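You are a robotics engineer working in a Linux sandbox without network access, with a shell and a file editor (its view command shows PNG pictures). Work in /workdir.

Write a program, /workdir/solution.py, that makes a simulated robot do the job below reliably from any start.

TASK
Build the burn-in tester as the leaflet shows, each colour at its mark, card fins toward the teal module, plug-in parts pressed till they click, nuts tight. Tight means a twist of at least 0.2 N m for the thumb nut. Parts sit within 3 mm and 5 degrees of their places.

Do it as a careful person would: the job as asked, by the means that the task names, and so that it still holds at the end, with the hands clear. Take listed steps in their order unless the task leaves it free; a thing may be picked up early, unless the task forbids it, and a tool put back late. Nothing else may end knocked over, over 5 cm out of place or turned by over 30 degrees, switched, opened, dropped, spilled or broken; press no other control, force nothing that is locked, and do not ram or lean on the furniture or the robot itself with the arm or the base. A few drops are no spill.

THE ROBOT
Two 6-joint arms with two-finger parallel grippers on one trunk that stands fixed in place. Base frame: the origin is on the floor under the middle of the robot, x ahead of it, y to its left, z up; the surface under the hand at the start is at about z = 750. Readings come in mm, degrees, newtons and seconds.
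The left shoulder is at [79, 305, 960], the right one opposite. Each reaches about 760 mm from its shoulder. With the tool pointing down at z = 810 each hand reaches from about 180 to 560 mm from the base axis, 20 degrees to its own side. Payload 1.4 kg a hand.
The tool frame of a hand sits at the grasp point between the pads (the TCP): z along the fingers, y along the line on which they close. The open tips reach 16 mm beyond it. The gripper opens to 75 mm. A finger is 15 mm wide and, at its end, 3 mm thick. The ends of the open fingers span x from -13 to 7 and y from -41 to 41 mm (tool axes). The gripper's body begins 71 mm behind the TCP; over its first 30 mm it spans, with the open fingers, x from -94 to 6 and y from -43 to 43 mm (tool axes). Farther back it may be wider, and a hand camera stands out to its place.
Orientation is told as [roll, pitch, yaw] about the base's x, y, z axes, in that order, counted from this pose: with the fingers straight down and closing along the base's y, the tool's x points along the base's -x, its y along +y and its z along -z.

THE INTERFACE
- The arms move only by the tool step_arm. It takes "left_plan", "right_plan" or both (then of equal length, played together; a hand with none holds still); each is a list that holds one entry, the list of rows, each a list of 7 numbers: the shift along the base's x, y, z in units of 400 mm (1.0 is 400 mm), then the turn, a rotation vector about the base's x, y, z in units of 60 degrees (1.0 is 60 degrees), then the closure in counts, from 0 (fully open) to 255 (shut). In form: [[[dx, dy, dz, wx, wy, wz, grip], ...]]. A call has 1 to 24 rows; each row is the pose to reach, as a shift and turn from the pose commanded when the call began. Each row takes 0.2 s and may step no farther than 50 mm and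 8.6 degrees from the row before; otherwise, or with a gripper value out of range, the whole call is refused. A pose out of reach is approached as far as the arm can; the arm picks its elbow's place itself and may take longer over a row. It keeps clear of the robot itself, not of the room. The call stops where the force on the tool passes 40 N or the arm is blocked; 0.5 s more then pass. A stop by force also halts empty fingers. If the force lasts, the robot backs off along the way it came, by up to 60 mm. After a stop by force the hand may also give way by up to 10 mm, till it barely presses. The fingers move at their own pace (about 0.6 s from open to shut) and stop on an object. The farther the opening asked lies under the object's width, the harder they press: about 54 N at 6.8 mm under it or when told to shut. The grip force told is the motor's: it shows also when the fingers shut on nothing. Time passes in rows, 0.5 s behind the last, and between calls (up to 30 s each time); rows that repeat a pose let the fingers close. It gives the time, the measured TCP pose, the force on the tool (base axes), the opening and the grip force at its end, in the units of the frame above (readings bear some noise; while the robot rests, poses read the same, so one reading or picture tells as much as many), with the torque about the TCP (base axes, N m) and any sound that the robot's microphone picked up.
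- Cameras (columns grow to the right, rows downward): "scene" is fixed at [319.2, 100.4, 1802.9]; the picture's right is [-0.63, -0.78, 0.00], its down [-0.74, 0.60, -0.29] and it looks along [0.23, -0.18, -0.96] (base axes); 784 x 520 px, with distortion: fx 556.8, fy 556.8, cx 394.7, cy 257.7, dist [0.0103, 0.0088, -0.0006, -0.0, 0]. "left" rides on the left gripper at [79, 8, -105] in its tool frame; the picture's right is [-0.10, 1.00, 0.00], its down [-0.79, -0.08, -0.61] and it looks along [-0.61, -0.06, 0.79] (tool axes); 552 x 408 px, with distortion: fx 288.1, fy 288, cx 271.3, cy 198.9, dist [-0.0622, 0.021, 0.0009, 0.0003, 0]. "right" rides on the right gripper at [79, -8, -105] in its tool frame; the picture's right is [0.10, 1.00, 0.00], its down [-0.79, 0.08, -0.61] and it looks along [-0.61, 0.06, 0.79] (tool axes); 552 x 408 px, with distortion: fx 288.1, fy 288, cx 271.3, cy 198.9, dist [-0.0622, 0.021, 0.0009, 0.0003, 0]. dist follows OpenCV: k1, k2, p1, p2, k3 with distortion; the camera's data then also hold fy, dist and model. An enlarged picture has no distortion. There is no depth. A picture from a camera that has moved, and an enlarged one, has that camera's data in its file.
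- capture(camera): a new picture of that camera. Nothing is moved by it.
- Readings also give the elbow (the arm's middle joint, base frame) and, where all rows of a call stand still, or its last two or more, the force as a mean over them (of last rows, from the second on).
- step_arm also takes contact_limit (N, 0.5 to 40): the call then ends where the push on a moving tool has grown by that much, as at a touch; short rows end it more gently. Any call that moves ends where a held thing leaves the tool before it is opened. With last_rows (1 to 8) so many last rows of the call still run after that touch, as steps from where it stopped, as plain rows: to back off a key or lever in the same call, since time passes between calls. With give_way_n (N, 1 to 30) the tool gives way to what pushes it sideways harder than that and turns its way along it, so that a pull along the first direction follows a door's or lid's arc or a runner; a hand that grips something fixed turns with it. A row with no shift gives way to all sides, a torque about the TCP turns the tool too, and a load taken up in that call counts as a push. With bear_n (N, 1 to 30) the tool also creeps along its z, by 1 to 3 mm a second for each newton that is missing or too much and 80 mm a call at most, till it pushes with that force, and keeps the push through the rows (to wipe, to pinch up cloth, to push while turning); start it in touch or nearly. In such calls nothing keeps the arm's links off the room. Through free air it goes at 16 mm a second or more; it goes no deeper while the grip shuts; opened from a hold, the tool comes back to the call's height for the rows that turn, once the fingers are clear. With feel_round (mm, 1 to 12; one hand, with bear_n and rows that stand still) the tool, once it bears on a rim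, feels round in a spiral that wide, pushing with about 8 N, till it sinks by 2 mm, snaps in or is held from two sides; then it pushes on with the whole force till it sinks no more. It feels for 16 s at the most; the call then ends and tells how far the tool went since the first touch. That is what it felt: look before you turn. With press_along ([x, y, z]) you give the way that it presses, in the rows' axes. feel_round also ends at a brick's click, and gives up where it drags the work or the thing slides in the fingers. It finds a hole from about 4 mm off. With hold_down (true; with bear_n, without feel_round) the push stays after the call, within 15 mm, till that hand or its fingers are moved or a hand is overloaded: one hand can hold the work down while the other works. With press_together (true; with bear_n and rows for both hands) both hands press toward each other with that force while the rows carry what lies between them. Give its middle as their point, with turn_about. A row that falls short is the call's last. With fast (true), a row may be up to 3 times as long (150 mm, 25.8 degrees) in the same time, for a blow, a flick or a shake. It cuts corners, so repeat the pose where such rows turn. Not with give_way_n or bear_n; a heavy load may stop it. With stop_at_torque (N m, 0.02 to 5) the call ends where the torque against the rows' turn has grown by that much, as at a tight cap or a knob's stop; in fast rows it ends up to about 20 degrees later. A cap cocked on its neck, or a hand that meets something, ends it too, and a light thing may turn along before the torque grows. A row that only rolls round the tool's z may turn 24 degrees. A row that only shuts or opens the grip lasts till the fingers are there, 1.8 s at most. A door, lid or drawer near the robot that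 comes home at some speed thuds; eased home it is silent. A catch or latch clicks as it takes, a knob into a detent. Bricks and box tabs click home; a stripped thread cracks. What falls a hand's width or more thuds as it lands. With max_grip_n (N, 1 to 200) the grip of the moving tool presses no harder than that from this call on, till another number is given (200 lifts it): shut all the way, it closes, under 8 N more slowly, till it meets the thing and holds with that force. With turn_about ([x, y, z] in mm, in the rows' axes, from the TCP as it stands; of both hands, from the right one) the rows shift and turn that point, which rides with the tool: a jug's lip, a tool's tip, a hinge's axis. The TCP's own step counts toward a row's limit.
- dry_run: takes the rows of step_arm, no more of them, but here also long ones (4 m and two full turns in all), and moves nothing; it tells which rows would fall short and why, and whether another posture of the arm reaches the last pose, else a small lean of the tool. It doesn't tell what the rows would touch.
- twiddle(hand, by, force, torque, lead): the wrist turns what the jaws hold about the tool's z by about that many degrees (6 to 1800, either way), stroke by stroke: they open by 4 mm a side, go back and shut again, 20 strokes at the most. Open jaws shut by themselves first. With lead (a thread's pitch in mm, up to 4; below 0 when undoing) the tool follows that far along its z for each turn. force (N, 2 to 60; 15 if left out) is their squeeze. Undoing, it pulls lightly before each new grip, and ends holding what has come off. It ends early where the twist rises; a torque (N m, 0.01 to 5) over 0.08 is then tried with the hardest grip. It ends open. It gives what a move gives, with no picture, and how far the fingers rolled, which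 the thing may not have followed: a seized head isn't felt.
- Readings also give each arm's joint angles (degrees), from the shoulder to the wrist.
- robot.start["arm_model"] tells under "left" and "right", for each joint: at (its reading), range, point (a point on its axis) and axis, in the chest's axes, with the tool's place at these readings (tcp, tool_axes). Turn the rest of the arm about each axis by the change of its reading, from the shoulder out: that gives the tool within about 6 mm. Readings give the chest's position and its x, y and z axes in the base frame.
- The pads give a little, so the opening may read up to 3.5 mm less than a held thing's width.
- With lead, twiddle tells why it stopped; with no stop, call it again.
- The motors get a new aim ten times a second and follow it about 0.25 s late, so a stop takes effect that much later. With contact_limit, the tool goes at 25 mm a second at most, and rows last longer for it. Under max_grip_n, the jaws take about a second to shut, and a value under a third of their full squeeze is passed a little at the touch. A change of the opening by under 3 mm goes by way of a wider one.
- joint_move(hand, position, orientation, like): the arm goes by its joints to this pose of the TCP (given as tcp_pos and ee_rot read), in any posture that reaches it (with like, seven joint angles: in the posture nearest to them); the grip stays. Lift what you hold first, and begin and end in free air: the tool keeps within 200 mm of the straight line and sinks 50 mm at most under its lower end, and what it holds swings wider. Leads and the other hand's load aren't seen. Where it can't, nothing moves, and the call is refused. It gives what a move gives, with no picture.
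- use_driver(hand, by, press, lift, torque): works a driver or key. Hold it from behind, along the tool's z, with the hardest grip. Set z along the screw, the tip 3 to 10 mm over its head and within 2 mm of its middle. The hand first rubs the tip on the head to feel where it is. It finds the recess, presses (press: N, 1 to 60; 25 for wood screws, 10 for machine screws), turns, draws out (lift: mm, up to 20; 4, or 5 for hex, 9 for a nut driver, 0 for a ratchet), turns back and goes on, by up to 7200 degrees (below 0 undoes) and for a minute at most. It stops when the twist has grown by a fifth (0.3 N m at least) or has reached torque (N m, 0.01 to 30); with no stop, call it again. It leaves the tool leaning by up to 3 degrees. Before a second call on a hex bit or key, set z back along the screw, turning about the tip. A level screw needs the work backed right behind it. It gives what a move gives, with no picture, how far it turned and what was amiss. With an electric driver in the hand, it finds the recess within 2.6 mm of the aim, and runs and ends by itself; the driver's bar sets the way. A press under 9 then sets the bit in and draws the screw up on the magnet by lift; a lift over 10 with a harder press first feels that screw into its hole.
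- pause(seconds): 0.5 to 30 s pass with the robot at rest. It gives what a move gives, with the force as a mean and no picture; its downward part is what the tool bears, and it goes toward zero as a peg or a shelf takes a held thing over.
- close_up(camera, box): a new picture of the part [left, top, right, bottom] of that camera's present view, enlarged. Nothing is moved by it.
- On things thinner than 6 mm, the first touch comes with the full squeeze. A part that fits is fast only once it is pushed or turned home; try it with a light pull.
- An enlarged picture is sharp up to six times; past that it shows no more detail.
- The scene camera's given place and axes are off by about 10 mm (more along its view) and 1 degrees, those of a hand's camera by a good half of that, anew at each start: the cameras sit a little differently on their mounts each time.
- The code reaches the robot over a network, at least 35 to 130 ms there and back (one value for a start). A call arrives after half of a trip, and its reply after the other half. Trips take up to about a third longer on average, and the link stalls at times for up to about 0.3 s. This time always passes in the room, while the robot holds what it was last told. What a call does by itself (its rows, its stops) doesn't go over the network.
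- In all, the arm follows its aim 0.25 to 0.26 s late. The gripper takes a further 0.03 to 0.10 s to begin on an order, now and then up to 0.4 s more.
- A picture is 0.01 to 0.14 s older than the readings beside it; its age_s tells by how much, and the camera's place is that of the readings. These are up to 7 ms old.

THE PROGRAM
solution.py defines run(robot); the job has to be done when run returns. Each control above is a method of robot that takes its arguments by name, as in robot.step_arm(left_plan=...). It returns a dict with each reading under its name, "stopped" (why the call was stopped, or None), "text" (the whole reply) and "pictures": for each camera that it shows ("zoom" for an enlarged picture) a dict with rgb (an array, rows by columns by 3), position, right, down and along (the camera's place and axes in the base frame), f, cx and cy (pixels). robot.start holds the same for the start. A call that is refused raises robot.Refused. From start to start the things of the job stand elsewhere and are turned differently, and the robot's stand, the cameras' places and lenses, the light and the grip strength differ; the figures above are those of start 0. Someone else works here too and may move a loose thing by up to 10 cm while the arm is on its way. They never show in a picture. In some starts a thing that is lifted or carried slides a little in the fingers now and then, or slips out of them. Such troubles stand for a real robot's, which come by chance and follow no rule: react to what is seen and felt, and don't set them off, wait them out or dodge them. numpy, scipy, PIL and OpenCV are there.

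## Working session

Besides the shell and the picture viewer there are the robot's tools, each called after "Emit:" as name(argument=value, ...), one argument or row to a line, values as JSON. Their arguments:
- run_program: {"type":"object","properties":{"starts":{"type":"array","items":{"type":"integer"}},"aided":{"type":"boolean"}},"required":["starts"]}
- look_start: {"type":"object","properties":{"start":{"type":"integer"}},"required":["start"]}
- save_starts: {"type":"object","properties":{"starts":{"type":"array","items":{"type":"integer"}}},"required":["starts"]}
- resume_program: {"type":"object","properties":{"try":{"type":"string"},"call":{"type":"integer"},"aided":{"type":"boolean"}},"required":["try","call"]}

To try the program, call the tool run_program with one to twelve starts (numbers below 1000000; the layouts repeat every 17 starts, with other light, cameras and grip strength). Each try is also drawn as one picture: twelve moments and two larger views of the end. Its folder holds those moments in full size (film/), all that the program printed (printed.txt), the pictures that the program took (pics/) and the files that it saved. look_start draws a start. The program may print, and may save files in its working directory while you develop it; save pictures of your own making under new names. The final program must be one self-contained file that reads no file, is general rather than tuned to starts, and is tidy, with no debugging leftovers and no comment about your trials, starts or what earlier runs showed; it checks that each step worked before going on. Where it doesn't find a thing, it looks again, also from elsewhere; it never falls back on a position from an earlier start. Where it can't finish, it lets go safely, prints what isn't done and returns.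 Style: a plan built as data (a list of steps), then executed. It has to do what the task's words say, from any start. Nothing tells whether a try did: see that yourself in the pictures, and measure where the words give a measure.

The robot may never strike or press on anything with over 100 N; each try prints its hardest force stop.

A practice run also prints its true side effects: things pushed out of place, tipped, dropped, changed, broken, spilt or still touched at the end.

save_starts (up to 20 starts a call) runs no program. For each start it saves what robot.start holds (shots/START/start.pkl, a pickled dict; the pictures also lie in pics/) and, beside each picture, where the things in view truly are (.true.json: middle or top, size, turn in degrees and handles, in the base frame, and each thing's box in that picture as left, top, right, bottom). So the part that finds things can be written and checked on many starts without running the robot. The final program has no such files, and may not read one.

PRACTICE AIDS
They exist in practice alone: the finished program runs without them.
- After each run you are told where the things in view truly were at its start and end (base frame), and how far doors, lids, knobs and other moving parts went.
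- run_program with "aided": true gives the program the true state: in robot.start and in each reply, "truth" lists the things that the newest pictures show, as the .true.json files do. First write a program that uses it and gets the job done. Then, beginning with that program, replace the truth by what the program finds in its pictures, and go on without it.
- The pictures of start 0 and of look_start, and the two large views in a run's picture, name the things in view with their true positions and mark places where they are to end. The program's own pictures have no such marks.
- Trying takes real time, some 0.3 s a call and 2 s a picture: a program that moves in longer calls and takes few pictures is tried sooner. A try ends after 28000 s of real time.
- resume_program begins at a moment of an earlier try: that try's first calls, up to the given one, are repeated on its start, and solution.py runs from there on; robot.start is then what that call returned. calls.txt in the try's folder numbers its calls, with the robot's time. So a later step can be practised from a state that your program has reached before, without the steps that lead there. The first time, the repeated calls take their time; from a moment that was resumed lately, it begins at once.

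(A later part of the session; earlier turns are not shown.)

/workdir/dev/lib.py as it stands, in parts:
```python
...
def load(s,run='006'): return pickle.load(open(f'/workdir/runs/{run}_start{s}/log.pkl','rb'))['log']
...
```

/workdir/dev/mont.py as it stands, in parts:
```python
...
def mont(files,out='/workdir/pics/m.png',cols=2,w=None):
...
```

```bash
cd /workdir && cat src/a_geom.py src/b_track.py src/d_kin.py
```

```text
"""Builds the burn-in tester with two arms, a scene camera and two hand cameras.

Lengths are in mm, angles in degrees, poses are 4 x 4 matrices.
"""
import cv2
import numpy as np
from scipy.spatial.transform import Rotation

cv2.setNumThreads(1)

# ---------------------------------------------------------------- poses

TABLE = 750.0
X, Y, Z = np.eye(3)
DOWN = np.diag([-1.0, 1.0, -1.0])


def rot(vector):
    return cv2.Rodrigues(np.radians(np.asarray(vector, float)))[0]


def rotvec(matrix):
    return np.degrees(Rotation.from_matrix(matrix[:3, :3]).as_rotvec())


def pose(place=(0, 0, 0), turn=None):
    out = np.eye(4)
    out[:3, 3] = place
    if turn is not None:
        out[:3, :3] = turn
    return out


def flat(x, y, yaw=0.0, z=TABLE):
    return pose((x, y, z), rot(Z * yaw))


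def inv(p):
    return pose(-p[:3, :3].T @ p[:3, 3], p[:3, :3].T)


def apply(p, points):
    return np.asarray(points, float) @ p[:3, :3].T + p[:3, 3]


def shifted(p, shift):
    return pose(p[:3, 3] + shift, p[:3, :3])


def nudged(p, twist):
    """The pose after a shift and a turn about its own origin, both in the outer axes."""
    return pose(p[:3, 3] + twist[:3], rot(twist[3:]) @ p[:3, :3])


def between(a, b):
    """The twist that nudges a into b."""
    return np.r_[b[:3, 3] - a[:3, 3], rotvec(b[:3, :3] @ a[:3, :3].T)]


def yaw_of(p):
    return np.degrees(np.arctan2(p[1, 0] - p[0, 1], p[0, 0] + p[1, 1]))


def lean_of(p):
    return np.degrees(np.arccos(np.clip(p[2, 2], -1, 1)))


def wrap(angle, period=360.0):
    return (angle + period / 2) % period - period / 2


def norm(v):
    return float(np.linalg.norm(v))


def aim(yaw, tilt):
    """Tool axes with a level closing line and the fingers tilted away from the hand camera."""
    return rot(Z * yaw) @ rot(-Y * tilt) @ DOWN


# ---------------------------------------------------------------- shapes and edge fitting

COLOURS = {
    'wood': (222, 190, 145), 'pcb': (35, 120, 70), 'black': (42, 42, 46), 'navy': (45, 72, 120),
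    'steel': (170, 175, 182), 'post': (105, 130, 115), 'gold': (225, 215, 150), 'brass': (140, 110, 35),
    'teal': (45, 155, 145), 'grey': (125, 125, 135), 'blue': (45, 75, 190), 'purple': (135, 60, 175),
    'red': (210, 55, 65), 'yellow': (225, 195, 45), 'green': (55, 175, 85), 'white': (225, 228, 228),
    'orange': (228, 125, 50), 'finger': (50, 50, 52), 'card': (45, 45, 40), 'hole': (30, 28, 25)}
PAINTS = list(COLOURS)
PALETTE = np.array(list(COLOURS.values()), np.float32)


def box(paint, x, y, z):
    return paint, -1, (x[0], y[0], z[0]), (x[1], y[1], z[1])


def block(paint, x, y, length, width, z):
    return box(paint, (x - length / 2, x + length / 2), (y - width / 2, y + width / 2), z)


def rod(paint, axis, middle, radius, span):
    lo, hi = np.array(middle, float) - radius, np.array(middle, float) + radius
    lo[axis], hi[axis] = span
    return paint, axis, lo, hi


def frame(paint, x, y, length, width, wall, z):
    """Four walls round a pocket; length and width are the outer ones."""
    return ([block(paint, x + s * (length - wall) / 2, y, wall, width, z) for s in (-1, 1)]
            + [block(paint, x, y + s * (width - wall) / 2, length - 2 * wall, wall, z) for s in (-1, 1)])


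class Shape:
    """A rigid thing made of boxes and rods along its axes, with points spread over their edges."""

    def __init__(self, solids, spacing=2.0):
        self.paint = np.array([PAINTS.index(s[0]) for s in solids])
        self.axis = np.array([s[1] for s in solids])
        self.lo = np.array([s[2] for s in solids], np.float32)
        self.hi = np.array([s[3] for s in solids], np.float32)
        self.low, self.high = self.lo.min(0), self.hi.max(0)
        self.middle = (self.low + self.high) / 2.0
        self.corners = np.array([[(self.low, self.high)[i >> k & 1][k] for k in range(3)] for i in range(8)])
        self.spacing = spacing
        edges = [e for i in range(len(solids)) for e in self._edges(i)]
        self.points, self.ways, self.owner = self._stack(edges)

    @staticmethod
    def _stack(edges):
        return (np.concatenate([p for p, _, _ in edges]),
                np.concatenate([np.broadcast_to(w, p.shape) for p, w, _ in edges]),
                np.concatenate([np.full(len(p), i) for p, _, i in edges]))

    def _line(self, i, k, point):
        length = self.hi[i, k] - self.lo[i, k]
        count = int(length / self.spacing + 0.3)
        points = np.tile(np.asarray(point, float), (count, 1))
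        points[:, k] = self.lo[i, k] + length * (np.arange(count) + 1) / (count + 1)
        return points, np.eye(3)[k], i

    def _edges(self, i):
        lo, hi, k = self.lo[i], self.hi[i], self.axis[i]
        thin = hi - lo < 0.3
        if k < 0:
            for k in range(3):
                a, b = (k + 1) % 3, (k + 2) % 3
                for u in (hi[a], lo[a])[:2 - thin[a]]:
                    for v in (hi[b], lo[b])[:2 - thin[b]]:
                        yield self._line(i, k, u * np.eye(3)[a] + v * np.eye(3)[b])
            return
        a, b = np.eye(3)[(k + 1) % 3], np.eye(3)[(k + 2) % 3]
        radius = (hi - lo) @ a / 2
        count = max(8, int(2 * np.pi * radius / self.spacing))
        angle = np.arange(count)[:, None] * 2 * np.pi / count
        for end in (hi[k], lo[k])[:2 - thin[k]]:
            points = (lo + hi) / 2 + radius * (np.cos(angle) * a + np.sin(angle) * b)
            points[:, k] = end
            yield points, np.cos(angle) * b - np.sin(angle) * a, i

    def outline(self, eye):
        """The fixed edge points together with the rods' silhouettes as seen from eye."""
        edges = []
        for i in np.nonzero(self.axis >= 0)[0]:
            k = self.axis[i]
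            middle = (self.lo[i] + self.hi[i]) / 2
            side = np.cross(np.eye(3)[k], eye - middle)
            side *= (self.hi[i] - self.lo[i])[(k + 1) % 3] / 2 / max(norm(side), 1e-6)
            edges += [self._line(i, k, middle + side), self._line(i, k, middle - side)]
        if not edges:
            return self.points, self.ways, self.owner
        return tuple(np.concatenate(p) for p in zip((self.points, self.ways, self.owner), self._stack(edges)))

    def edges(self, view, place, others):
        return Edges(view, self, place, others)

    def cast(self, eye, rays):
        """Distance, solid and face (0 to 2: normal axis, 3: round) that each ray meets first."""
        eye, rays = eye.astype(np.float32), rays.astype(np.float32)
        slope = 1 / np.where(np.abs(rays) < 1e-7, np.float32(1e-7), rays)
        a, b = (self.low - eye) * slope, (self.high - eye) * slope
        near = np.nonzero(np.minimum(a, b).max(1) <= np.maximum(a, b).min(1))[0]
        depth = np.full(len(rays), np.inf, np.float32)
        solid, face = np.zeros((2, len(rays)), int)
        if not len(near):
            return depth, solid, face
        rays, slope = rays[near], slope[near]
        a = (self.lo - eye).T[:, None, :] * slope.T[:, :, None]
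        b = (self.hi - eye).T[:, None, :] * slope.T[:, :, None]
        enters, leave = np.minimum(a, b), np.maximum(a, b).min(0)
        enter = enters.max(0)
        for i in np.nonzero(self.axis >= 0)[0]:
            across = [(self.axis[i] + 1) % 3, (self.axis[i] + 2) % 3]
            radius = (self.hi[i] - self.lo[i])[across[0]] / 2
            off, way = (eye - (self.lo[i] + self.hi[i]) / 2)[across], rays[:, across]
            square = (way * way).sum(1) + 1e-9
            mid = -(way @ off) / square
            room = (radius ** 2 - ((off + way * mid[:, None]) ** 2).sum(1)) / square
            half = np.sqrt(np.maximum(room, 0))
            enter[:, i] = np.where(room > 0, np.maximum(enter[:, i], mid - half), np.inf)
            leave[:, i] = np.minimum(leave[:, i], mid + half)
        enter[(enter > leave) | (enter < 0)] = np.inf
        first, rows = enter.argmin(1), np.arange(len(near))
        planes = enters[:, rows, first]
        depth[near], solid[near] = enter[rows, first], first
        face[near] = np.where(depth[near] > planes.max(0) + 1e-3, 3, planes.argmax(0))
        return depth, solid, face


class View:
    """A picture without distortion and the pose of its camera (x right, y down, z along)."""

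    def __init__(self, picture):
        image = np.asarray(picture['rgb'])
        self.f, self.centre = float(picture['f']), np.array([picture['cx'], picture['cy']], float)
        if picture.get('dist') is not None:
            cx, cy = self.centre
            seen = np.array([[self.f, 0, cx], [0, picture.get('fy', self.f), cy], [0, 0, 1]])
            ideal = np.array([[self.f, 0, cx], [0, self.f, cy], [0, 0, 1]])
            maps = cv2.initUndistortRectifyMap(seen, np.asarray(picture['dist'], float), None, ideal,
                                               image.shape[1::-1], cv2.CV_32FC1)
            image = cv2.remap(image, *maps, cv2.INTER_CUBIC, borderMode=cv2.BORDER_REPLICATE)
        self.rgb = image
        self.size = np.array(image.shape[1::-1])
        self.smooth = cv2.GaussianBlur(image.astype(np.float32), (0, 0), 0.7)
        u, _, v = np.linalg.svd(np.array([picture['right'], picture['down'], picture['along']], float).T)
        self.pose = pose(picture['position'], u @ v)
        self.blind = np.zeros(image.shape[:2], np.uint8)

    def project(self, points):
        local = apply(inv(self.pose), points)
        return local[..., :2] / np.maximum(local[..., 2:], 1.0) * self.f + self.centre

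    def rays(self, pixels):
        rays = np.c_[(np.reshape(pixels, (-1, 2)) - self.centre) / self.f, np.ones(np.size(pixels) // 2)]
        return rays / np.linalg.norm(rays, axis=1)[:, None] @ self.pose[:3, :3].T

    def on_plane(self, pixels, z):
        rays = self.rays(pixels)
        return self.pose[:3, 3] + rays * ((z - self.pose[2, 3]) / rays[:, 2])[:, None]

    def sees(self, pixels, margin=3):
        inside = np.all((pixels > margin) & (pixels < self.size - 1 - margin), axis=-1)
        u, v = np.moveaxis(np.clip(pixels, 0, self.size - 1).astype(int), -1, 0)
        return inside & (self.blind[v, u] == 0)

    def sample(self, pixels):
        pixels = pixels.astype(np.float32)
        return cv2.remap(self.smooth, pixels[..., 0], pixels[..., 1], cv2.INTER_LINEAR,
                         borderMode=cv2.BORDER_REPLICATE)

    def trace(self, pixels, bodies):
        """Distance, body (-1: the table), solid and shade (paint * 4 + face) behind each pixel."""
        rays = self.rays(pixels)
        depth = np.full(len(rays), 1e5)
        body, solid, shade = np.full(len(rays), -1), np.zeros(len(rays), int), np.full(len(rays), 2)
        for k, (shape, place) in enumerate(bodies):
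            back = inv(place)
            d, s, f = shape.cast(apply(back, self.pose[:3, 3]), rays @ back[:3, :3].T)
            hit = d < depth
            depth[hit], body[hit], solid[hit], shade[hit] = d[hit], k, s[hit], (shape.paint[s] * 4 + f)[hit]
        return depth, body, solid, shade


class Edges:
    """The edges of a placed shape that one view shows, with the colour step expected across each."""

    def __init__(self, view, shape, place, others=(), limit=900):
        self.view = view
        points, ways, owner = shape.outline(apply(inv(place), view.pose[:3, 3]))
        keep = np.nonzero(view.sees(view.project(apply(place, points)), 6))[0]
        if len(keep) > 3 * limit:
            keep = np.sort(np.random.default_rng(0).choice(keep, 3 * limit, replace=False))
        self.index, self.points, self.ways, owner = keep, points[keep], ways[keep], owner[keep]
        self.count = 0
        if not len(keep):
            return
        pixels, normals = self.locate(place)
        distance = np.linalg.norm(apply(place, self.points) - view.pose[:3, 3], axis=1)
        sides = np.concatenate([pixels - 1.2 * normals, pixels + 1.2 * normals])
        depth, body, solid, shade = (a.reshape(2, -1) for a in view.trace(sides, [(shape, place), *others]))
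        slack = 0.6 + 5 * distance / view.f
        mine = (body == 0) & (solid == owner) & (np.abs(depth - distance) < slack)
        painted = shade[0] // 4 != shade[1] // 4
        good = mine.any(0) & (depth > distance - slack).all(0) & (shade[0] != shade[1])
        self.index, self.points, self.ways = keep[good], self.points[good], self.ways[good]
        self.shade, self.painted, self.count = shade[:, good], painted[good], int(good.sum())
        self.step = PALETTE[self.shade[1] // 4] - PALETTE[self.shade[0] // 4]

    def locate(self, place):
        pixels = self.view.project(apply(place, self.points))
        along = self.view.project(apply(place, self.points + 0.1 * self.ways)) - pixels
        along /= np.linalg.norm(along, axis=1)[:, None] + 1e-9
        return pixels, along[:, ::-1] * (1, -1)

    def learn_colours(self, place):
        """Replaces the nominal colour steps by those that the picture shows beside the edges."""
        pixels, normals = self.locate(place)
        seen = self.view.sample(np.array([pixels - 2 * normals, pixels + 2 * normals]))
        pair = self.shade.min(0) * 1000 + self.shade.max(0)
        sign = np.where(self.shade[0] < self.shade[1], 1, -1)[:, None]
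        for key in np.unique(pair):
            rows = pair == key
            if rows.sum() >= 4:
                step = np.median(((seen[1] - seen[0]) * sign)[rows], axis=0) * sign[rows]
                self.step[rows] = 0.25 * self.step[rows] + 0.75 * step

    def response(self, place, reach):
        """How well the expected step shows at each whole-pixel offset along each edge's normal."""
        pixels, normals = self.locate(place)
        offsets = np.arange(-reach - 2, reach + 3)
        line = pixels[:, None] + offsets[:, None] * normals[:, None]
        aside = normals[:, None, ::-1] * (1.3, -1.3)
        profile = sum(self.view.sample(line + k * aside) for k in (-1, 0, 1)) / 3
        change = profile[:, 2:] - profile[:, :-2]
        way = self.step / (np.linalg.norm(self.step, axis=1)[:, None] + 1e-3)
        forward = np.einsum('nsc,nc->ns', change, way)
        astray = np.linalg.norm(change - forward[..., None] * way[:, None], axis=2)
        return pixels, normals, forward - 0.3 * astray

    def measure(self, place, reach):
        """Offset in pixels from each edge to its match, and the match's weight."""
        pixels, normals, score = self.response(place, reach)
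        inner = score[:, 1:-1]
        peaks = (inner >= score[:, :-2]) & (inner >= score[:, 2:])
        offsets = np.arange(-reach, reach + 1)
        best = (np.sqrt(np.maximum(inner, 0)) * peaks * np.exp(-0.6 * (offsets / reach) ** 2)).argmax(1)
        rows = np.arange(self.count)
        a, b, c = score[rows, best], score[rows, best + 1], score[rows, best + 2]
        offset = offsets[best] + np.clip(0.5 * (a - c) / np.minimum(a - 2 * b + c, -1e-3), -0.6, 0.6)
        weight = np.clip((b - 4) / 25, 0, 1) * peaks[rows, best] * np.where(self.painted, 1, 0.4)
        return pixels, normals, offset, weight

    def slopes(self, place, normals):
        """Pixels along the normals for each mm and degree of a nudge of the shape."""
        view = self.view
        world = apply(place, self.points)
        local = apply(inv(view.pose), world)
        push = np.c_[normals, -(normals * local[:, :2]).sum(1) / local[:, 2]] * (view.f / local[:, 2:])
        push = push @ view.pose[:3, :3].T
        return np.c_[push, np.radians(np.cross(world - place[:3, 3], push))]

    def best_shift(self, place, reach):
        """The shift in the picture, up to reach pixels, under which the edges match best."""
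        _, normals, score = self.response(place, int(1.42 * reach) + 1)
        score = np.clip(score, 0, 45)[self.painted][::1 + self.count // 400]
        normals = normals[self.painted][::1 + self.count // 400]
        grid = np.mgrid[-reach:reach + 1, -reach:reach + 1].reshape(2, -1).T
        column = np.rint(normals @ grid.T).astype(int) + score.shape[1] // 2
        total = np.take_along_axis(score, column, 1).sum(0) * (1 - 0.12 * (grid ** 2).sum(1) / reach ** 2)
        return grid[total.argmax()]


class Fit:
    """A fitted pose, the share of the edges that matched, their number and the pose's information."""

    def __init__(self, place, share=0.0, count=0, information=None):
        self.pose, self.share, self.count, self.information = place, share, count, information


def fit_shape(views, shape, guess, spread, others=(), search=0, reaches=(6, 4, 3, 2), axes=None):
    """Fits a shape to its edges; spread is the guess's uncertainty along and about the given axes."""
    axes = np.kron(np.eye(2), np.eye(3) if axes is None else axes[:3, :3])
    prior = axes @ np.diag(1 / np.maximum(np.asarray(spread, float), 1e-3) ** 2) @ axes.T
    place = guess
    if search:
        edges = shape.edges(views[0], place, others)
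        if edges.count < 8 or edges.painted.sum() < 6:
            return Fit(guess)
        shift = edges.best_shift(place, int(search))
        normals = edges.locate(place)[1]
        slopes = edges.slopes(place, normals) * np.sqrt(20 / edges.count)
        wanted = normals @ shift * np.sqrt(20 / edges.count)
        place = nudged(place, np.linalg.solve(slopes.T @ slopes + prior, slopes.T @ wanted))
    for turn, reach in enumerate(reaches):
        if turn in (0, len(reaches) - 2):
            found = [e for e in (shape.edges(v, place, others) for v in views) if e.count]
            if sum(e.count for e in found) < 8:
                return Fit(guess)
            for edges in found if turn else ():
                edges.learn_colours(place)
        matches = [e.measure(place, reach) for e in found]
        slopes = np.concatenate([e.slopes(place, m[1]) for e, m in zip(found, matches)])
        offset, weight = (np.concatenate([m[k] for m in matches]) for k in (2, 3))
        gone, twist = between(guess, place), np.zeros(6)
        for scale in np.geomspace(reach, max(0.6, reach / 5), 5):
            trust = weight / (1 + ((offset - slopes @ twist) / scale) ** 2) ** 1.5
            information = slopes.T @ (slopes * trust[:, None]) / (1 + trust.sum() / 150)
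            pull = slopes.T @ (offset * trust) / (1 + trust.sum() / 150)
            twist = np.linalg.solve(information + prior, pull - prior @ gone)
        place = nudged(place, twist)
    painted = np.concatenate([e.painted & (np.linalg.norm(e.step, axis=1) > 20) for e in found])
    matched = (np.abs(offset - slopes @ twist) < 1.3) & (weight > 0.15) & painted
    return Fit(place, matched.sum() / max(painted.sum(), 1), int(matched.sum()), information)


# ---------------------------------------------------------------- kinematics

JOINTS = [0, 1, 3, 4, 5, 6]


class Chain:
    """Forward and closed-form inverse kinematics of one arm."""

    def __init__(self, model, chest):
        self.at = np.array(model['at'])[JOINTS]
        self.range = np.array(model['range'])[JOINTS]
        self.points = np.array(model['point'])[JOINTS] + chest
        self.axes = np.array(model['axis'])[JOINTS]
        self.axes /= np.linalg.norm(self.axes, axis=1)[:, None]
        u, _, v = np.linalg.svd(np.array(model['tool_axes']).T)
        self.tool = pose(np.array(model['tcp']) + chest, u @ v)
        tool, points, axes = self.forward([0, 0, 90, 0, 90, 0])
        self.base, self.shoulder = points[0, :2], np.array([points[1, 0] - points[0, 0], points[1, 2]])
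        self.upper = points[2, 2] - points[1, 2]
        forearm = (points[3] - points[2])[[0, 2]]
        self.lower, self.kink = norm(forearm), np.degrees(np.arctan2(forearm[1], forearm[0]))
        self.wrist = points[4, 0] - points[3, 0]
        self.wrist_in_tool = apply(inv(tool), (points[4, 0], points[3, 1], points[3, 2]))
        self.signs = np.sign([axes[0, 2], axes[4, 2], axes[5, 0]])

    def forward(self, angles):
        """The tool's pose, and a point on and the direction of each joint's axis."""
        turn, shift = np.eye(3), np.zeros(3)
        points, axes = np.zeros((2, 6, 3))
        for i in range(6):
            points[i], axes[i] = turn @ self.points[i] + shift, turn @ self.axes[i]
            turn = turn @ rot(self.axes[i] * (angles[i] - self.at[i]))
            shift = points[i] - turn @ self.points[i]
        return pose(shift, turn) @ self.tool, points, axes

    def inverse(self, tool):
        """Joint angles, and the room left (mm of stretch or degrees of range; negative: unreachable)."""
        centre = apply(tool, self.wrist_in_tool)
        heading = np.degrees(np.arctan2(centre[1] - self.base[1], centre[0] - self.base[0]))
        local = rot(-Z * heading) @ tool[:3, :3]
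        pitch = np.arctan2(-local[2, 2], local[0, 2])
        swing = np.degrees(np.arcsin(np.clip(local[1, 2], -1, 1)))
        rest = rot(-Z * swing) @ rot(-Y * np.degrees(pitch)) @ local
        roll = np.degrees(np.arctan2(rest[2, 1], rest[1, 1]))
        out = norm(centre[:2] - self.base) - self.shoulder[0] - self.wrist * np.cos(pitch)
        up = centre[2] - self.shoulder[1] + self.wrist * np.sin(pitch)
        span = np.hypot(out, up)
        bend = np.arccos(np.clip((span ** 2 - self.upper ** 2 - self.lower ** 2) / (2 * self.upper * self.lower), -1, 1))
        lift = np.degrees(np.arctan2(out, up) - np.arctan2(self.lower * np.sin(bend), self.upper + self.lower * np.cos(bend)))
        elbow = np.degrees(bend) + self.kink
        angles = np.array([heading * self.signs[0], lift, elbow, np.degrees(pitch) - lift - elbow + 90,
                           90 + swing * self.signs[1], roll * self.signs[2]])
        room = min(self.upper + self.lower - span, 4 * (angles - self.range[:, 0]).min(),
                   4 * (self.range[:, 1] - angles).min())
        return angles, room

    def jacobian(self, angles, point=None):
        """Twist of the tool (at point) for one degree of each joint."""
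        tool, points, axes = self.forward(angles)
        point = tool[:3, 3] if point is None else point
        return np.r_[np.radians(np.cross(axes, point - points)).T, axes.T]
```

```bash
cd /workdir && cat dev/lib.py dev/base.py dev/fitboard.py dev/fing2.py dev/e4.py dev/cal1.py dev/cal2.py dev/mont.py; ls start0/pics shots/0 shots/0/pics; ls runs
```

```text
import glob,sys,pickle,time
for _f in sorted(glob.glob('/workdir/src/*.py')): exec(compile(open(_f).read(),_f,'exec'))
np.set_printoptions(precision=2,suppress=True,linewidth=200)
from mont import mont
def load(s,run='006'): return pickle.load(open(f'/workdir/runs/{run}_start{s}/log.pkl','rb'))['log']
def draw(view,bodies,scale=1,gamma=.7,im=None,flip=False,crop=None):
    im=cv2.resize((255*(view.rgb/255.)**gamma).astype(np.uint8)[...,::-1],None,fx=scale,fy=scale,interpolation=cv2.INTER_CUBIC)
    for k,(s,p) in enumerate(bodies):
        e=Edges(view,s,p,[b for j,b in enumerate(bodies) if j!=k],limit=9000)
        if not e.count: continue
        px,n=e.locate(p)
        for q,nn,pa in zip(px,n,e.painted):
            t=nn[::-1]*(1,-1);c=(q+.5)*scale-.5
            cv2.line(im,tuple(((c-t*1.2)*16).astype(int)),tuple(((c+t*1.2)*16).astype(int)),(0,0,255) if pa else (255,255,0),1,cv2.LINE_AA,4)
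    if crop is not None: im=im[int(crop[1]*scale):int(crop[3]*scale),int(crop[0]*scale):int(crop[2]*scale)]
    return cv2.rotate(im,cv2.ROTATE_180) if flip else im
def tune(make,par,data,free=None,iters=3,fixed=(),spread=(20,20,20,4,4,4),reach=3,pw=.3):
    """data: list of [view,pose,others]; bundle-adjusts shape parameters"""
    par=dict(par);names=[k for k in (free or par) if k not in fixed]
    for it in range(iters):
        S=make(par);alts=[]
        for k in names:
            q=dict(par);q[k]+=1e-3;alts.append(make(q))
        H=np.eye(len(names)+1)*pw;g=np.zeros(len(names)+1);rs=[]
        for d in data:
            v,p=d[0],d[1];oth=d[2] if len(d)>2 else ()
            sp=d[3] if len(d)>3 else spread
            f=fit_shape([v],S,p,sp,oth,reaches=(3,2,2));p=d[1]=f.pose
            e=Edges(v,S,p,oth,limit=9000)
            if e.count<8: continue
            e.learn_colours(p);px,n,off,w=e.measure(p,reach);Jp=e.slopes(p,n)
            eye=apply(inv(p),v.pose[:3,3]);base=S.outline(eye)[0];cols=[]
            for a in alts:
                o=a.outline(eye)[0]
                cols.append((((o-base)[e.index]@p[:3,:3].T)*Jp[:,:3]).sum(1)/1e-3 if len(o)==len(base) else np.zeros(e.count))
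            Jq=np.array(cols+[np.sign(e.step.sum(1))*0]).T
            w=w/(1+(off/1.)**2);rs.append(np.sqrt((w*off**2).sum()/w.sum()))
            A=Jp.T@(Jp*w[:,None])+np.diag(1/np.maximum(sp,1e-3)**2);B=Jq.T@(Jp*w[:,None])
            H+=Jq.T@(Jq*w[:,None])-B@np.linalg.solve(A,B.T);g+=Jq.T@(w*off)-B@np.linalg.solve(A,Jp.T@(w*off))
        x=np.linalg.solve(H,g)
        for k,dx in zip(names,x): par[k]+=float(np.clip(dx*1.3,-.8,.8))
    print('rms',np.round(rs,2));print({k:round(v,2) for k,v in par.items()})
    return par
def tool_of(r,h): return pose(r[h+'_tcp_pos'],Rotation.from_euler('xyz',r[h+'_ee_rot'],degrees=True).as_matrix()@DOWN)
import numpy as np, time, pickle, cv2
from scipy.spatial.transform import Rotation as Rot
np.set_printoptions(precision=1,suppress=True,linewidth=200)
R0=np.diag([-1.,1,-1])
def rot(axis,deg): return Rot.from_rotvec(np.radians(deg)*np.asarray(axis,float)/np.linalg.norm(axis)).as_matrix()
def tool(yaw,tilt): return rot([0,0,1],yaw)@rot([0,1,0],-tilt)@R0
def rv(R): return np.degrees(Rot.from_matrix(R).as_rotvec())
class Arm:
    def __init__(s,robot,h):
        s.robot=robot;s.h=h;s.read(robot.start);s.grip=0 if s.gap>70 else 255
    def read(s,r):
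        s.r=r;h=s.h
        s.p=np.array(r[h+'_tcp_pos']);s.R=Rot.from_euler('xyz',r[h+'_ee_rot'],degrees=True).as_matrix()@R0
        s.gap=r[h+'_finger_gap'];s.F=np.array(r[h+'_contact_force']);s.q=np.array(r[h+'_joint angles'])
    def step(s,d,w=(0,0,0),grip=None,mm=30,deg=7,hold=0,**kw):
        d=np.array(d,float);w=np.array(w,float)
        if grip is not None: s.grip=grip
        n=int(max(1,np.ceil(np.linalg.norm(d)/mm),np.ceil(np.linalg.norm(w)/deg)))
        rows=[list(d*k/n/400)+list(w*k/n/60)+[s.grip] for k in range(1,n+1)]
        rows+=[rows[-1]]*hold
        t=time.time()
        r=s.robot.step_arm(**{s.h+'_plan':[[[float(x) for x in row] for row in rows]]},**kw)
        s.read(r);s.dt=time.time()-t
        return r
    def go(s,p,R,**kw):
        return s.step(np.array(p)-s.p,rv(R@s.R.T),**kw)
    def show(s,tag=''):
        print(tag,'t',s.r['time'],'p',s.p,'rot',s.r[s.h+'_ee_rot'],'F',s.F,'gap',s.gap,'q',s.q,s.r['stopped'],'dt %.2f'%getattr(s,'dt',0),flush=True)
from lib import *
par=dict(L=180,W=260,zb=8,pl=174,pw=254,zp=9.6,gx=82.5,gy=122.5,gr=2.5,rx=58,ry=106,rl=19,rw=25.2,rwall=2,rz=14.5,mx=-45,my=106,ml=44.5,mw=25.2,mwall=2,mz=14.5,
 fx=71,fy=36,fl=21.3,fw=67,fwall=3,fz=26,sx=12,sl=53.5,sw=7,swall=2.3,sz=17.6,pitch=26.,dotz=31,dotr=6,
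 raf=-25,rat=3,raw=129,raz=42,tf=-18,tz=44,tg=3,tc=2,brb=49,ux=-58,ul=7.2,uw=23,uwall=2.6,uz=16.3,px=12,py=79,pr=6,pz=77,sr=3,stz=98,kx=-75.3,kl=6,kw=24,vx=-66.3,vl=6,vw=16)
def make(p):
    g=type('G',(),p);z=g.zp
    S=[block('steel',0,0,g.L,g.W,(0,g.zb)),block('pcb',0,0,g.pl,g.pw,(g.zb,z))]
    top=(z,z+.05)
    for s in(-1,1):
        S+=[rod('gold',2,(t*g.gx,s*g.gy,0),g.gr,top) for t in(-1,1)]
        S+=frame('black',g.rx,s*g.ry,g.rl,g.rw,g.rwall,(z,g.rz))+frame('black',g.mx,s*g.my,g.ml,g.mw,g.mwall,(z,g.mz))+frame('navy',g.fx,s*g.fy,g.fl,g.fw,g.fwall,(z,g.fz))
        S+=[rod('post',2,(g.px,s*g.py,0),g.pr,(z,g.pz)),rod('steel',2,(g.px,s*g.py,0),g.sr,(g.pz,g.stz)),block('grey' if s>0 else 'teal',g.kx,s*g.my,g.kl,g.kw,top)]
    S+=[box('navy',(g.raf,g.raf+g.rat),(-g.raw/2,g.raw/2),(z,g.raz)),box('navy',(g.brb-g.rat,g.brb),(-g.raw/2,g.raw/2),(z,g.raz))]
    ys=[g.pitch*k for k in(-2,-1,0,1,2)]
    for a,b in zip([-g.raw/2]+[y+g.tg/2 for y in ys],[y-g.tg/2 for y in ys]+[g.raw/2]):
        for x in((g.raf+g.rat,g.tf),(2*g.sx-g.tf,g.brb-g.rat)):
            S.append(box('navy',x,(a,b),(z,g.tz)))
    for y,c,u in zip(ys,('orange','white','green','yellow','red'),('orange','purple','orange','orange','purple')):
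        S+=frame('black',g.sx,y,g.sl,g.sw,g.swall,(z,g.sz))+frame('black',g.ux,y,g.ul,g.uw,g.uwall,(z,g.uz))
        S+=[rod(c,0,(0,y,g.dotz),g.dotr,(g.raf-.05,g.raf)),block(u,g.vx,y,g.vl,g.vw,top)]
    return Shape(S,2.017)
def coarse(view):
    hsv=cv2.cvtColor(view.rgb,cv2.COLOR_RGB2HSV)
    m=((hsv[...,0]>50)&(hsv[...,0]<88)&(hsv[...,1]>70)).astype(np.uint8)
    m=cv2.morphologyEx(m,cv2.MORPH_CLOSE,np.ones((5,5)))
    n,l,st,c=cv2.connectedComponentsWithStats(m)
    v,u=np.nonzero(l==1+np.argmax(st[1:,4]))
    c,sz,a=cv2.minAreaRect(view.on_plane(np.c_[u,v],760)[:,:2].astype(np.float32))
    return flat(*c,wrap(a,90))
if __name__=='__main__':
    S=make(par);data=[];hand=[]
    for s in(0,3,8,11):
        L=load(s);v=View(L[1]['pic']);g=coarse(v);t=time.time()
        f=fit_shape([v],S,g,(10,10,20,2,2,3),search=12,reaches=(8,6,4,3,2))
        print(s,between(flat(0,0),f.pose),round(f.share,2),f.count,round(time.time()-t,2));data.append([v,f.pose])
        for l in L:
            if l['tag']!='board':continue
            v=View(l['pic']);t=time.time()
            f=fit_shape([v],S,data[-1][1] if 0 else g,(20,20,20,4,4,4),search=40,reaches=(12,9,6,4,3,2))
            print('  ',l['h'],between(flat(0,0),f.pose),round(f.share,2),f.count,round(time.time()-t,2));hand.append([v,f.pose])
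    mont([draw(d[0],[(S,d[1])],flip=True) for d in hand[16:22]],cols=3)
    pickle.dump((data,hand),open('board.pkl','wb'))
from lib import *
from scipy.optimize import least_squares
def lines(p,gap):
    t0,t1,t2,zk,xa,xb,zb,xc,te=p
    L=[((6,t0+.3,13.5),(6,t1,zk+2),24),((6,t1+1,zk-3),(6,t2,-45),14),((xa,0,15),(xb,0,zb),14),((xb-2,0,zb-2.5),(xc,0,-25),10),((6,.7,te),(6,1.5,te),6)]
    P=[];W=[];S=[]
    for s in(-1,1):
        for k,(a,b,n) in enumerate(L):
            if k in(2,3) and gap<60: continue
            a=np.array(a,float);b=np.array(b,float);q=a+np.linspace(0,1,n)[:,None]*(b-a);q[:,1]=s*(q[:,1]+gap/2)
            w=(b-a)*(1,s,1)/norm(b-a);P.append(q);W.append(np.tile(w,(n,1)));S.append(np.full(n,s*(1 if k<2 else -1)))
    return np.concatenate(P),np.concatenate(W)*np.concatenate(S)[:,None]
class FE(Edges):
    def __init__(s,view,place,p):
        s.view=view;P,W=lines(p,view.gap);s.keep=view.sees(view.project(apply(place,P)),6)
        s.points,s.ways=P[s.keep],W[s.keep];s.count=len(s.points);s.painted=np.ones(s.count,bool);s.step=np.full((s.count,3),100.)
    def learn_colours(s,place):pass
class F:
    def __init__(s,p):s.p=p
    def edges(s,v,place,o):return FE(v,place,s.p)
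D={}
def add(key,pic,r,h):
    v=View(pic);v.pose=inv(tool_of(r,h))@v.pose;v.gap=r[h+'_finger_gap'];D.setdefault(key,[]).append(v)
for s in(0,8,11):
    L=load(s,'007')
    for h in('right','left'):
        for l in [l for l in L if l['h']==h and l['tag']=='board'][::6]: add((s,h),l['pic'],l['read'],h)
    for l in L+load(s):
        if l['tag']=='fing' and l['read'][l['h']+'_finger_gap']>5: add((s,l['h']),l['pic'],l['read'],l['h'])
p=np.array([2.1,6.3,20,-9.5,-5,-17,4.5,-35,15.8])
M={}
for k,vs in D.items():
    fs=[fit_shape(vs[j:6]+vs[:j],F(p),pose(d*np.array([-.55,0,.83])),(6,6,6,.4,.4,.4),search=40,reaches=(10,6,4,3)) for j in(0,1) for d in(-20,-10,0,10,20)]
    f=max(fs,key=lambda f:f.share);M[k]=f.pose;pass
K=list(D)
for it,reach in enumerate((8,6,4,3,2,2)):
    obs=[]
    for i,k in enumerate(K):
        for v in D[k]:
            e=FE(v,M[k],p);px,n,off,w=e.measure(M[k],reach);obs.append((i,v,e.keep,px+n*off[:,None],n,np.sqrt(w)))
    def res(x):
        Ms=[nudged(np.eye(4),x[9+6*i:15+6*i]) for i in range(len(K))];LL={g:lines(x[:9],g)[0] for g in {o[1].gap for o in obs}}
        return np.concatenate([((v.project(apply(Ms[i],LL[v.gap][kp]))-px)*n).sum(1)*w for i,v,kp,px,n,w in obs]+[(x[9:].reshape(-1,6)*[.05,.05,.05,3,3,3]).ravel(),(x[:9]-p)*.3])
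    o=least_squares(res,np.r_[p,np.ravel([between(np.eye(4),M[k]) for k in K])],loss='cauchy',f_scale=.7,max_nfev=8)
    p=o.x[:9];M={k:nudged(np.eye(4),o.x[9+6*i:15+6*i]) for i,k in enumerate(K)}
print(p,np.median(np.abs(o.fun)));print(o.x[9:].reshape(-1,6))
for k in K:
    o=[]
    for v in D[k][6:]:
        g0=v.gap
        for it in range(5):
            e=FE(v,M[k],p);px,n,off,w=e.measure(M[k],8 if it<2 else 3);J=e.slopes(M[k],n)[:,1]*np.sign(e.points[:,1])/2;w=w*(np.abs(J)>.8)
            v.gap+=np.median((off/J)[w>.3])
        o.append((g0,v.gap))
    print(k,np.array(o).ravel())
ims=[]
for k,j in(((8,'right'),6),((8,'right'),7),((11,'left'),6)):
    v=D[k][j];im=(255*(v.rgb/255.)**.6).astype(np.uint8)[...,::-1].copy()
    for q in v.project(apply(M[k],lines(p,v.gap)[0])): cv2.circle(im,tuple((q*16).astype(int)),12,(0,0,255),-1,cv2.LINE_AA,4)
    ims.append(im[::-1,::-1])
mont(ims,cols=3)
import sys;sys.path.insert(0,'/workdir/dev')
from fitboard import *
from base import Arm as A0
def run(robot):
    A={h:A0(robot,h) for h in ('right','left')}
    log=[];rng=np.random.default_rng(1)
    def keep(tag,r,a=None):
        for k,p in r['pictures'].items():
            log.append(dict(tag=tag,pic=p,read=None if a is None else {k:v for k,v in a.r.items() if k not in('pictures','text','truth')},h=a and a.h))
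        return View(p)
    def zoom(tag,v,P,a=None):
        u=v.project(P);return keep(tag,robot.close_up(camera='scene',box=[max(0,int(u[:,0].min())),max(0,int(u[:,1].min())),min(784,int(u[:,0].max())),min(520,int(u[:,1].max()))]),a)
    A['left'].go([200,400,960],aim(10,0));A['right'].go([200,-360,960],aim(-10,0))
    sv=keep('scene',robot.capture(camera='scene'));g=coarse(sv);c=g[:3,3]
    S=make(par);zoom('zboard',sv,apply(g,S.corners))
    for h,s in (('right',-1),('left',1)):
        a=A[h];ch=Chain(robot.start['arm_model'][h],np.array([0,0,960.]));n=0
        while n<22:
            p=np.array([rng.uniform(330,580),c[1]+rng.uniform(-160,160),rng.uniform(870,950)]);R=aim(rng.uniform(-70,70),rng.uniform(0,40))
            T=pose(p,R)
            if ch.inverse(T)[1]<12: continue
            cam=p+R@[79,0,-105];d=R.T@(c+[0,0,20]-cam);d/=norm(d)
            if cam[2]<890 or d@np.array([-.4,0,.92])<np.cos(np.radians(17)) or norm(cam-c)>330: continue
            if norm(rotvec(R@a.R.T))>100: continue
            a.go(p,R,mm=45,deg=8);keep('board',robot.capture(camera=h),a);n+=1
            if n in(5,15):
                for d in([4,0,0],[-4,0,0],[0,4,0],[0,-4,0],[0,0,4],[0,0,-4]):
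                    a.step(np.array(d)*3);a.go(p,R);keep('board',robot.capture(camera=h),a)
        a.go([300,s*300,960],aim(0,0),mm=45)
        keep('fing',robot.close_up(camera=h,box=[160,100,384,266]),a)
        if h=='right':
            for R,gr in((aim(20,80),0),(aim(20,80),255),(aim(20,80)@rot([0,0,80]),255)):
                a.go([520,-120,1050],R,mm=45,grip=gr,hold=2);zoom('hand',sv,apply(pose(a.p,a.R),[[i,j,k] for i in(-70,70) for j in(-60,60) for k in(-110,20)]),a)
        a.go([200,s*380,960],aim(0,0),mm=45,grip=255)
        keep('fing',robot.close_up(camera=h,box=[160,100,384,266]),a)
    pickle.dump(dict(log=log,start=robot.start),open('log.pkl','wb'))
from fitboard import *
S=make(pickle.load(open('boardpar.pkl','rb')))
out={}
for s in (0,8,11):
    D=pickle.load(open(f'../runs/007_start{s}/log.pkl','rb'));L=D['log']
    v=View(L[1]['pic']);g=fit_shape([v],S,coarse(v),(10,10,20,2,2,3),search=12,reaches=(8,6,4,3,2)).pose
    B=flat(g[0,3],g[1,3],yaw_of(g));rng=np.random.default_rng(0)
    for h in('right','left'):
        E=np.eye(4);rows=[]
        for l in L:
            if l['tag']!='board' or l['h']!=h: continue
            v=View(l['pic']);r=l['read'];T=pose(r[h+'_tcp_pos'],Rotation.from_euler('xyz',r[h+'_ee_rot'],degrees=True).as_matrix()@DOWN)
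            best=None
            for k in range(14):
                gg=T@inv(E)@inv(T)@B
                if k: gg=nudged(gg,rng.normal(size=6)*[6,6,6,2,2,2])
                f=fit_shape([v],S,gg,(15,15,15,3,3,3),search=30,reaches=(12,9,6,4,3,2))
                if best is None or f.share>best.share: best=f
                if best.share>.62: break
            f=fit_shape([v],S,best.pose,(15,15,15,3,3,3),reaches=(3,2,2,2))
            if f.share>.55:
                E=inv(T)@B@inv(f.pose)@T
                rows.append(dict(T=T,q=np.array(r[h+'_joint angles'])[JOINTS],cam=v.pose,fit=f.pose,info=f.information,share=f.share,F=r[h+'_contact_force'],tq=r[h+'_torque']))
        out[s,h]=dict(rows=rows,B=B,model=D['start']['arm_model'][h]);print(s,h,len(rows),np.round([r['share'] for r in rows],2)[::3])
pickle.dump(out,open('cal1.pkl','wb'))
from lib import *
from scipy.optimize import least_squares
out=pickle.load(open('cal1.pkl','rb'))
def grav(ch,q):
    T,P,A=ch.forward(q)
    coms=[(P[1]+P[2])/2,(P[2]+P[3])/2,P[3],apply(T,[-44,0,-100])];m=[1.2,1.0,.4,.9];first=[1,2,3,5]
    return np.array([sum(mm*9.81e-3*np.cross(c-P[j],-Z)@A[j] for c,mm,f in zip(coms,m,first) if j<=f) for j in range(6)])
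for (s,h),d in out.items():
    ch=Chain(d['model'],np.array([0,0,960.]));rows=d['rows']
    for r in rows: r['g']=grav(ch,r['q']);r['q']=ch.inverse(r['T'])[0]
    def res(x,mode):
        B=nudged(d['B'],np.r_[x[0],x[1],x[2],0,0,x[3]]);M=nudged(np.eye(4),x[4:10]);o=[]
        for r in rows:
            dq=x[10:16]+(mode>0)*x[16:22]*r['g']+(mode>1)*x[22:28]*(r['q']-[0,45,70,40,90,0])/50
            T=ch.forward(r['q']+dq)[0]@inv(ch.forward(r['q'])[0])@r['T']
            cam=T@M@inv(r['T'])@r['cam'];true=B@inv(r['fit'])@r['cam']
            tt=true@inv(r['cam'])@r['T']@inv(M)
            o.append(between(T,tt)*[1,1,1,4,4,4])
        return np.r_[np.ravel(o),x[:4]/[30,30,3,3],x[4:10]/[10,10,10,2,2,2],x[10:16]/10,x[16:22]/3,x[22:]/5]
    for mode in(0,1,2):
        o=least_squares(res,np.zeros(28),args=(mode,));e=o.fun[:6*len(rows)].reshape(-1,6)/[1,1,1,4,4,4]
        print(s,h,mode,'rms',e.std(0))
        if mode==1: print('    B',o.x[:4],'M',o.x[4:10],'dq',o.x[10:16],'g',o.x[16:22]);e1=e
    if (s,h)==(0,'right'): print(e1[3:12])
import sys,cv2,numpy as np
def mont(files,out='/workdir/pics/m.png',cols=2,w=None):
    ims=[cv2.imread(f) if isinstance(f,str) else f for f in files]
    W=w or max(i.shape[1] for i in ims)
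    ims=[cv2.resize(i,(W,int(i.shape[0]*W/i.shape[1])),interpolation=cv2.INTER_AREA if W<i.shape[1] else cv2.INTER_CUBIC) for i in ims]
    H=max(i.shape[0] for i in ims)
    rows=(len(ims)+cols-1)//cols
    M=np.zeros((rows*H,cols*W,3),np.uint8)
    for k,i in enumerate(ims):
        M[(k//cols)*H:(k//cols)*H+i.shape[0],(k%cols)*W:(k%cols+1)*W]=i
        if isinstance(files[k],str): cv2.putText(M,files[k].split('/')[-1][:-4],((k%cols)*W+3,(k//cols)*H+12),0,.4,(0,255,255),1)
    cv2.imwrite(out,M)
if __name__=='__main__':
    a=sys.argv[1:]
    mont(a[2:],cols=int(a[0]),w=int(a[1]) or None)
shots/0:
pics
start.pkl

shots/0/pics:
000_left.json
000_left.png
000_left.true.json
000_right.json
000_right.png
000_right.true.json
000_scene.json
000_scene.png
000_scene.true.json

start0/pics:
000_left.json
000_left.png
000_right.json
000_right.png
000_scene.json
000_scene.png
002_start0
003_start0
004_start2
005_start0
006_start0
006_start11
006_start3
006_start8
007_start0
007_start11
007_start8
```

View /workdir/start0/pics/000_scene.png

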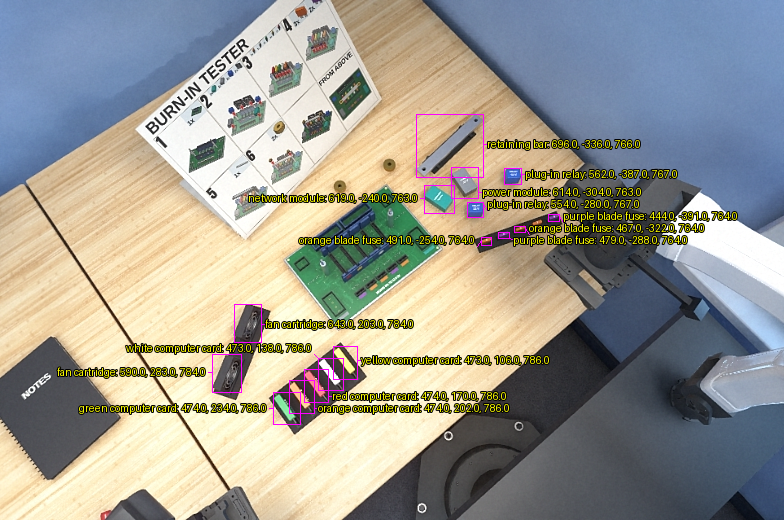

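```bash
cd /workdir/dev && cat > v1.py <<'E'
from lib import *
L=load(0)
print([(i,l['tag'],l['h']) for i,l in enumerate(L)])
ims=[np.asarray(l['pic']['rgb'])[...,::-1] for l in L if l['tag'] in('zboard','zright','zleft','znuts')]
mont(ims,cols=2)
E
python3 v1.py; ls ../pics; ls ../runs/002_start0 ../runs/002_start0/pics
```

```text
[(0, 'scene', None), (1, 'zboard', None), (2, 'zright', None), (3, 'zleft', None), (4, 'znuts', None), (5, 'board', 'right'), (6, 'board', 'right'), (7, 'board', 'right'), (8, 'board', 'right'), (9, 'parts', 'right'), (10, 'parts', 'right'), (11, 'parts', 'right'), (12, 'fing', 'right'), (13, 'fing', 'right'), (14, 'board', 'left'), (15, 'board', 'left'), (16, 'board', 'left'), (17, 'board', 'left'), (18, 'parts', 'left'), (19, 'parts', 'left'), (20, 'fing', 'left'), (21, 'fing', 'left')]
a.png
b.png
m.png
m0.png
m1.png
m2.png
../runs/002_start0:
calls.txt
film
film.png
pics
printed.txt
solution.py
z_board.png
z_cards.png
z_l1.png
z_l2.png
z_l3.png
z_l4.png
z_leaf.png
z_nuts.png
z_parts.png

../runs/002_start0/pics:
000_left.json
000_left.png
000_right.json
000_right.png
000_scene.json
000_scene.png
001_zoom.json
001_zoom.png
002_zoom.json
002_zoom.png
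003_zoom.json
003_zoom.png
004_zoom.json
004_zoom.png
005_zoom.json
005_zoom.png
006_zoom.json
006_zoom.png
007_zoom.json
007_zoom.png
008_zoom.json
008_zoom.png
009_zoom.json
009_zoom.png
```

View /workdir/pics/m.png

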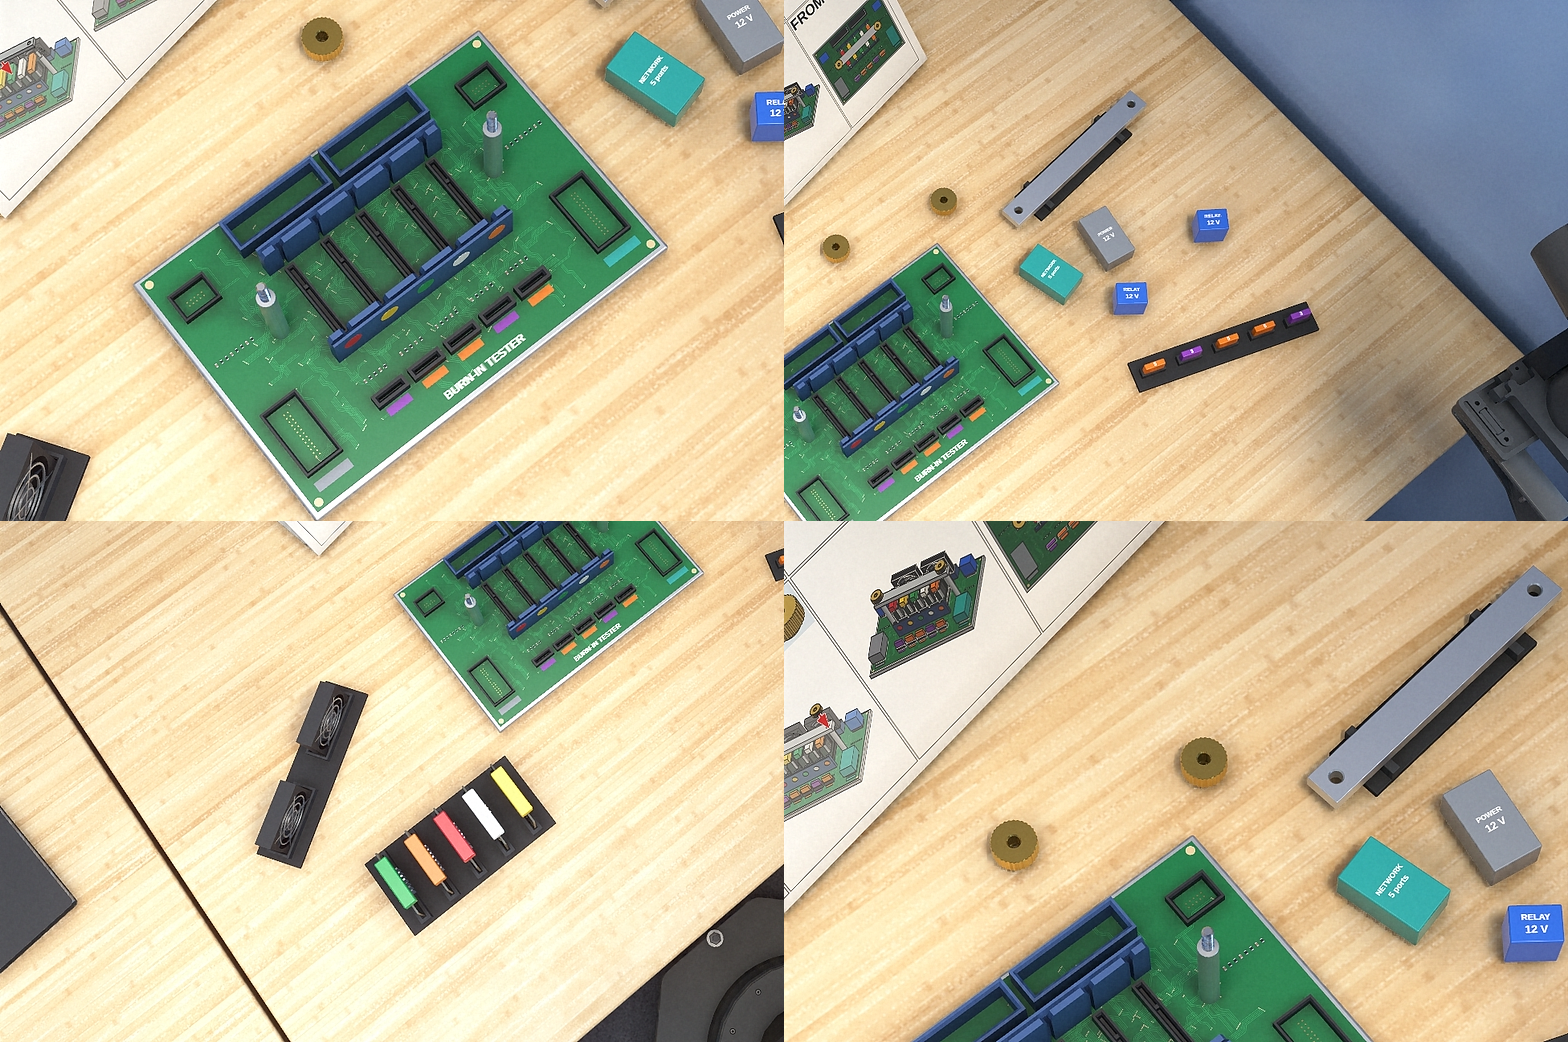

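```bash
cd /workdir/dev && cat > v2.py <<'E'
from lib import *
L=load(8,'007')+load(8)
ims=[]
for l in L:
    if l['tag']=='fing' and l['h']=='right':
        im=np.asarray(l['pic']['rgb']);print(l['read']['right_finger_gap'],l['pic']['f'],l['pic']['cx'],l['pic']['cy'])
        ims.append((255*(im/255.)**.6).astype(np.uint8)[::-1,::-1,::-1])
l=[l for l in L if l['tag']=='board' and l['h']=='right'][3];ims.append((255*(np.asarray(l['pic']['rgb'])/255.)**.6).astype(np.uint8)[::-1,::-1,::-1])
l=[l for l in L if l['tag']=='hand'][0];ims.append(np.asarray(l['pic']['rgb'])[...,::-1])
mont(ims,cols=3,w=552)
E
python3 v2.py
```

```text
75.1 698.4 274.3 245.0
0.0 698.4 274.3 245.0
37.0 853.8 273.9 268.5
0.0 853.8 273.9 268.5
```

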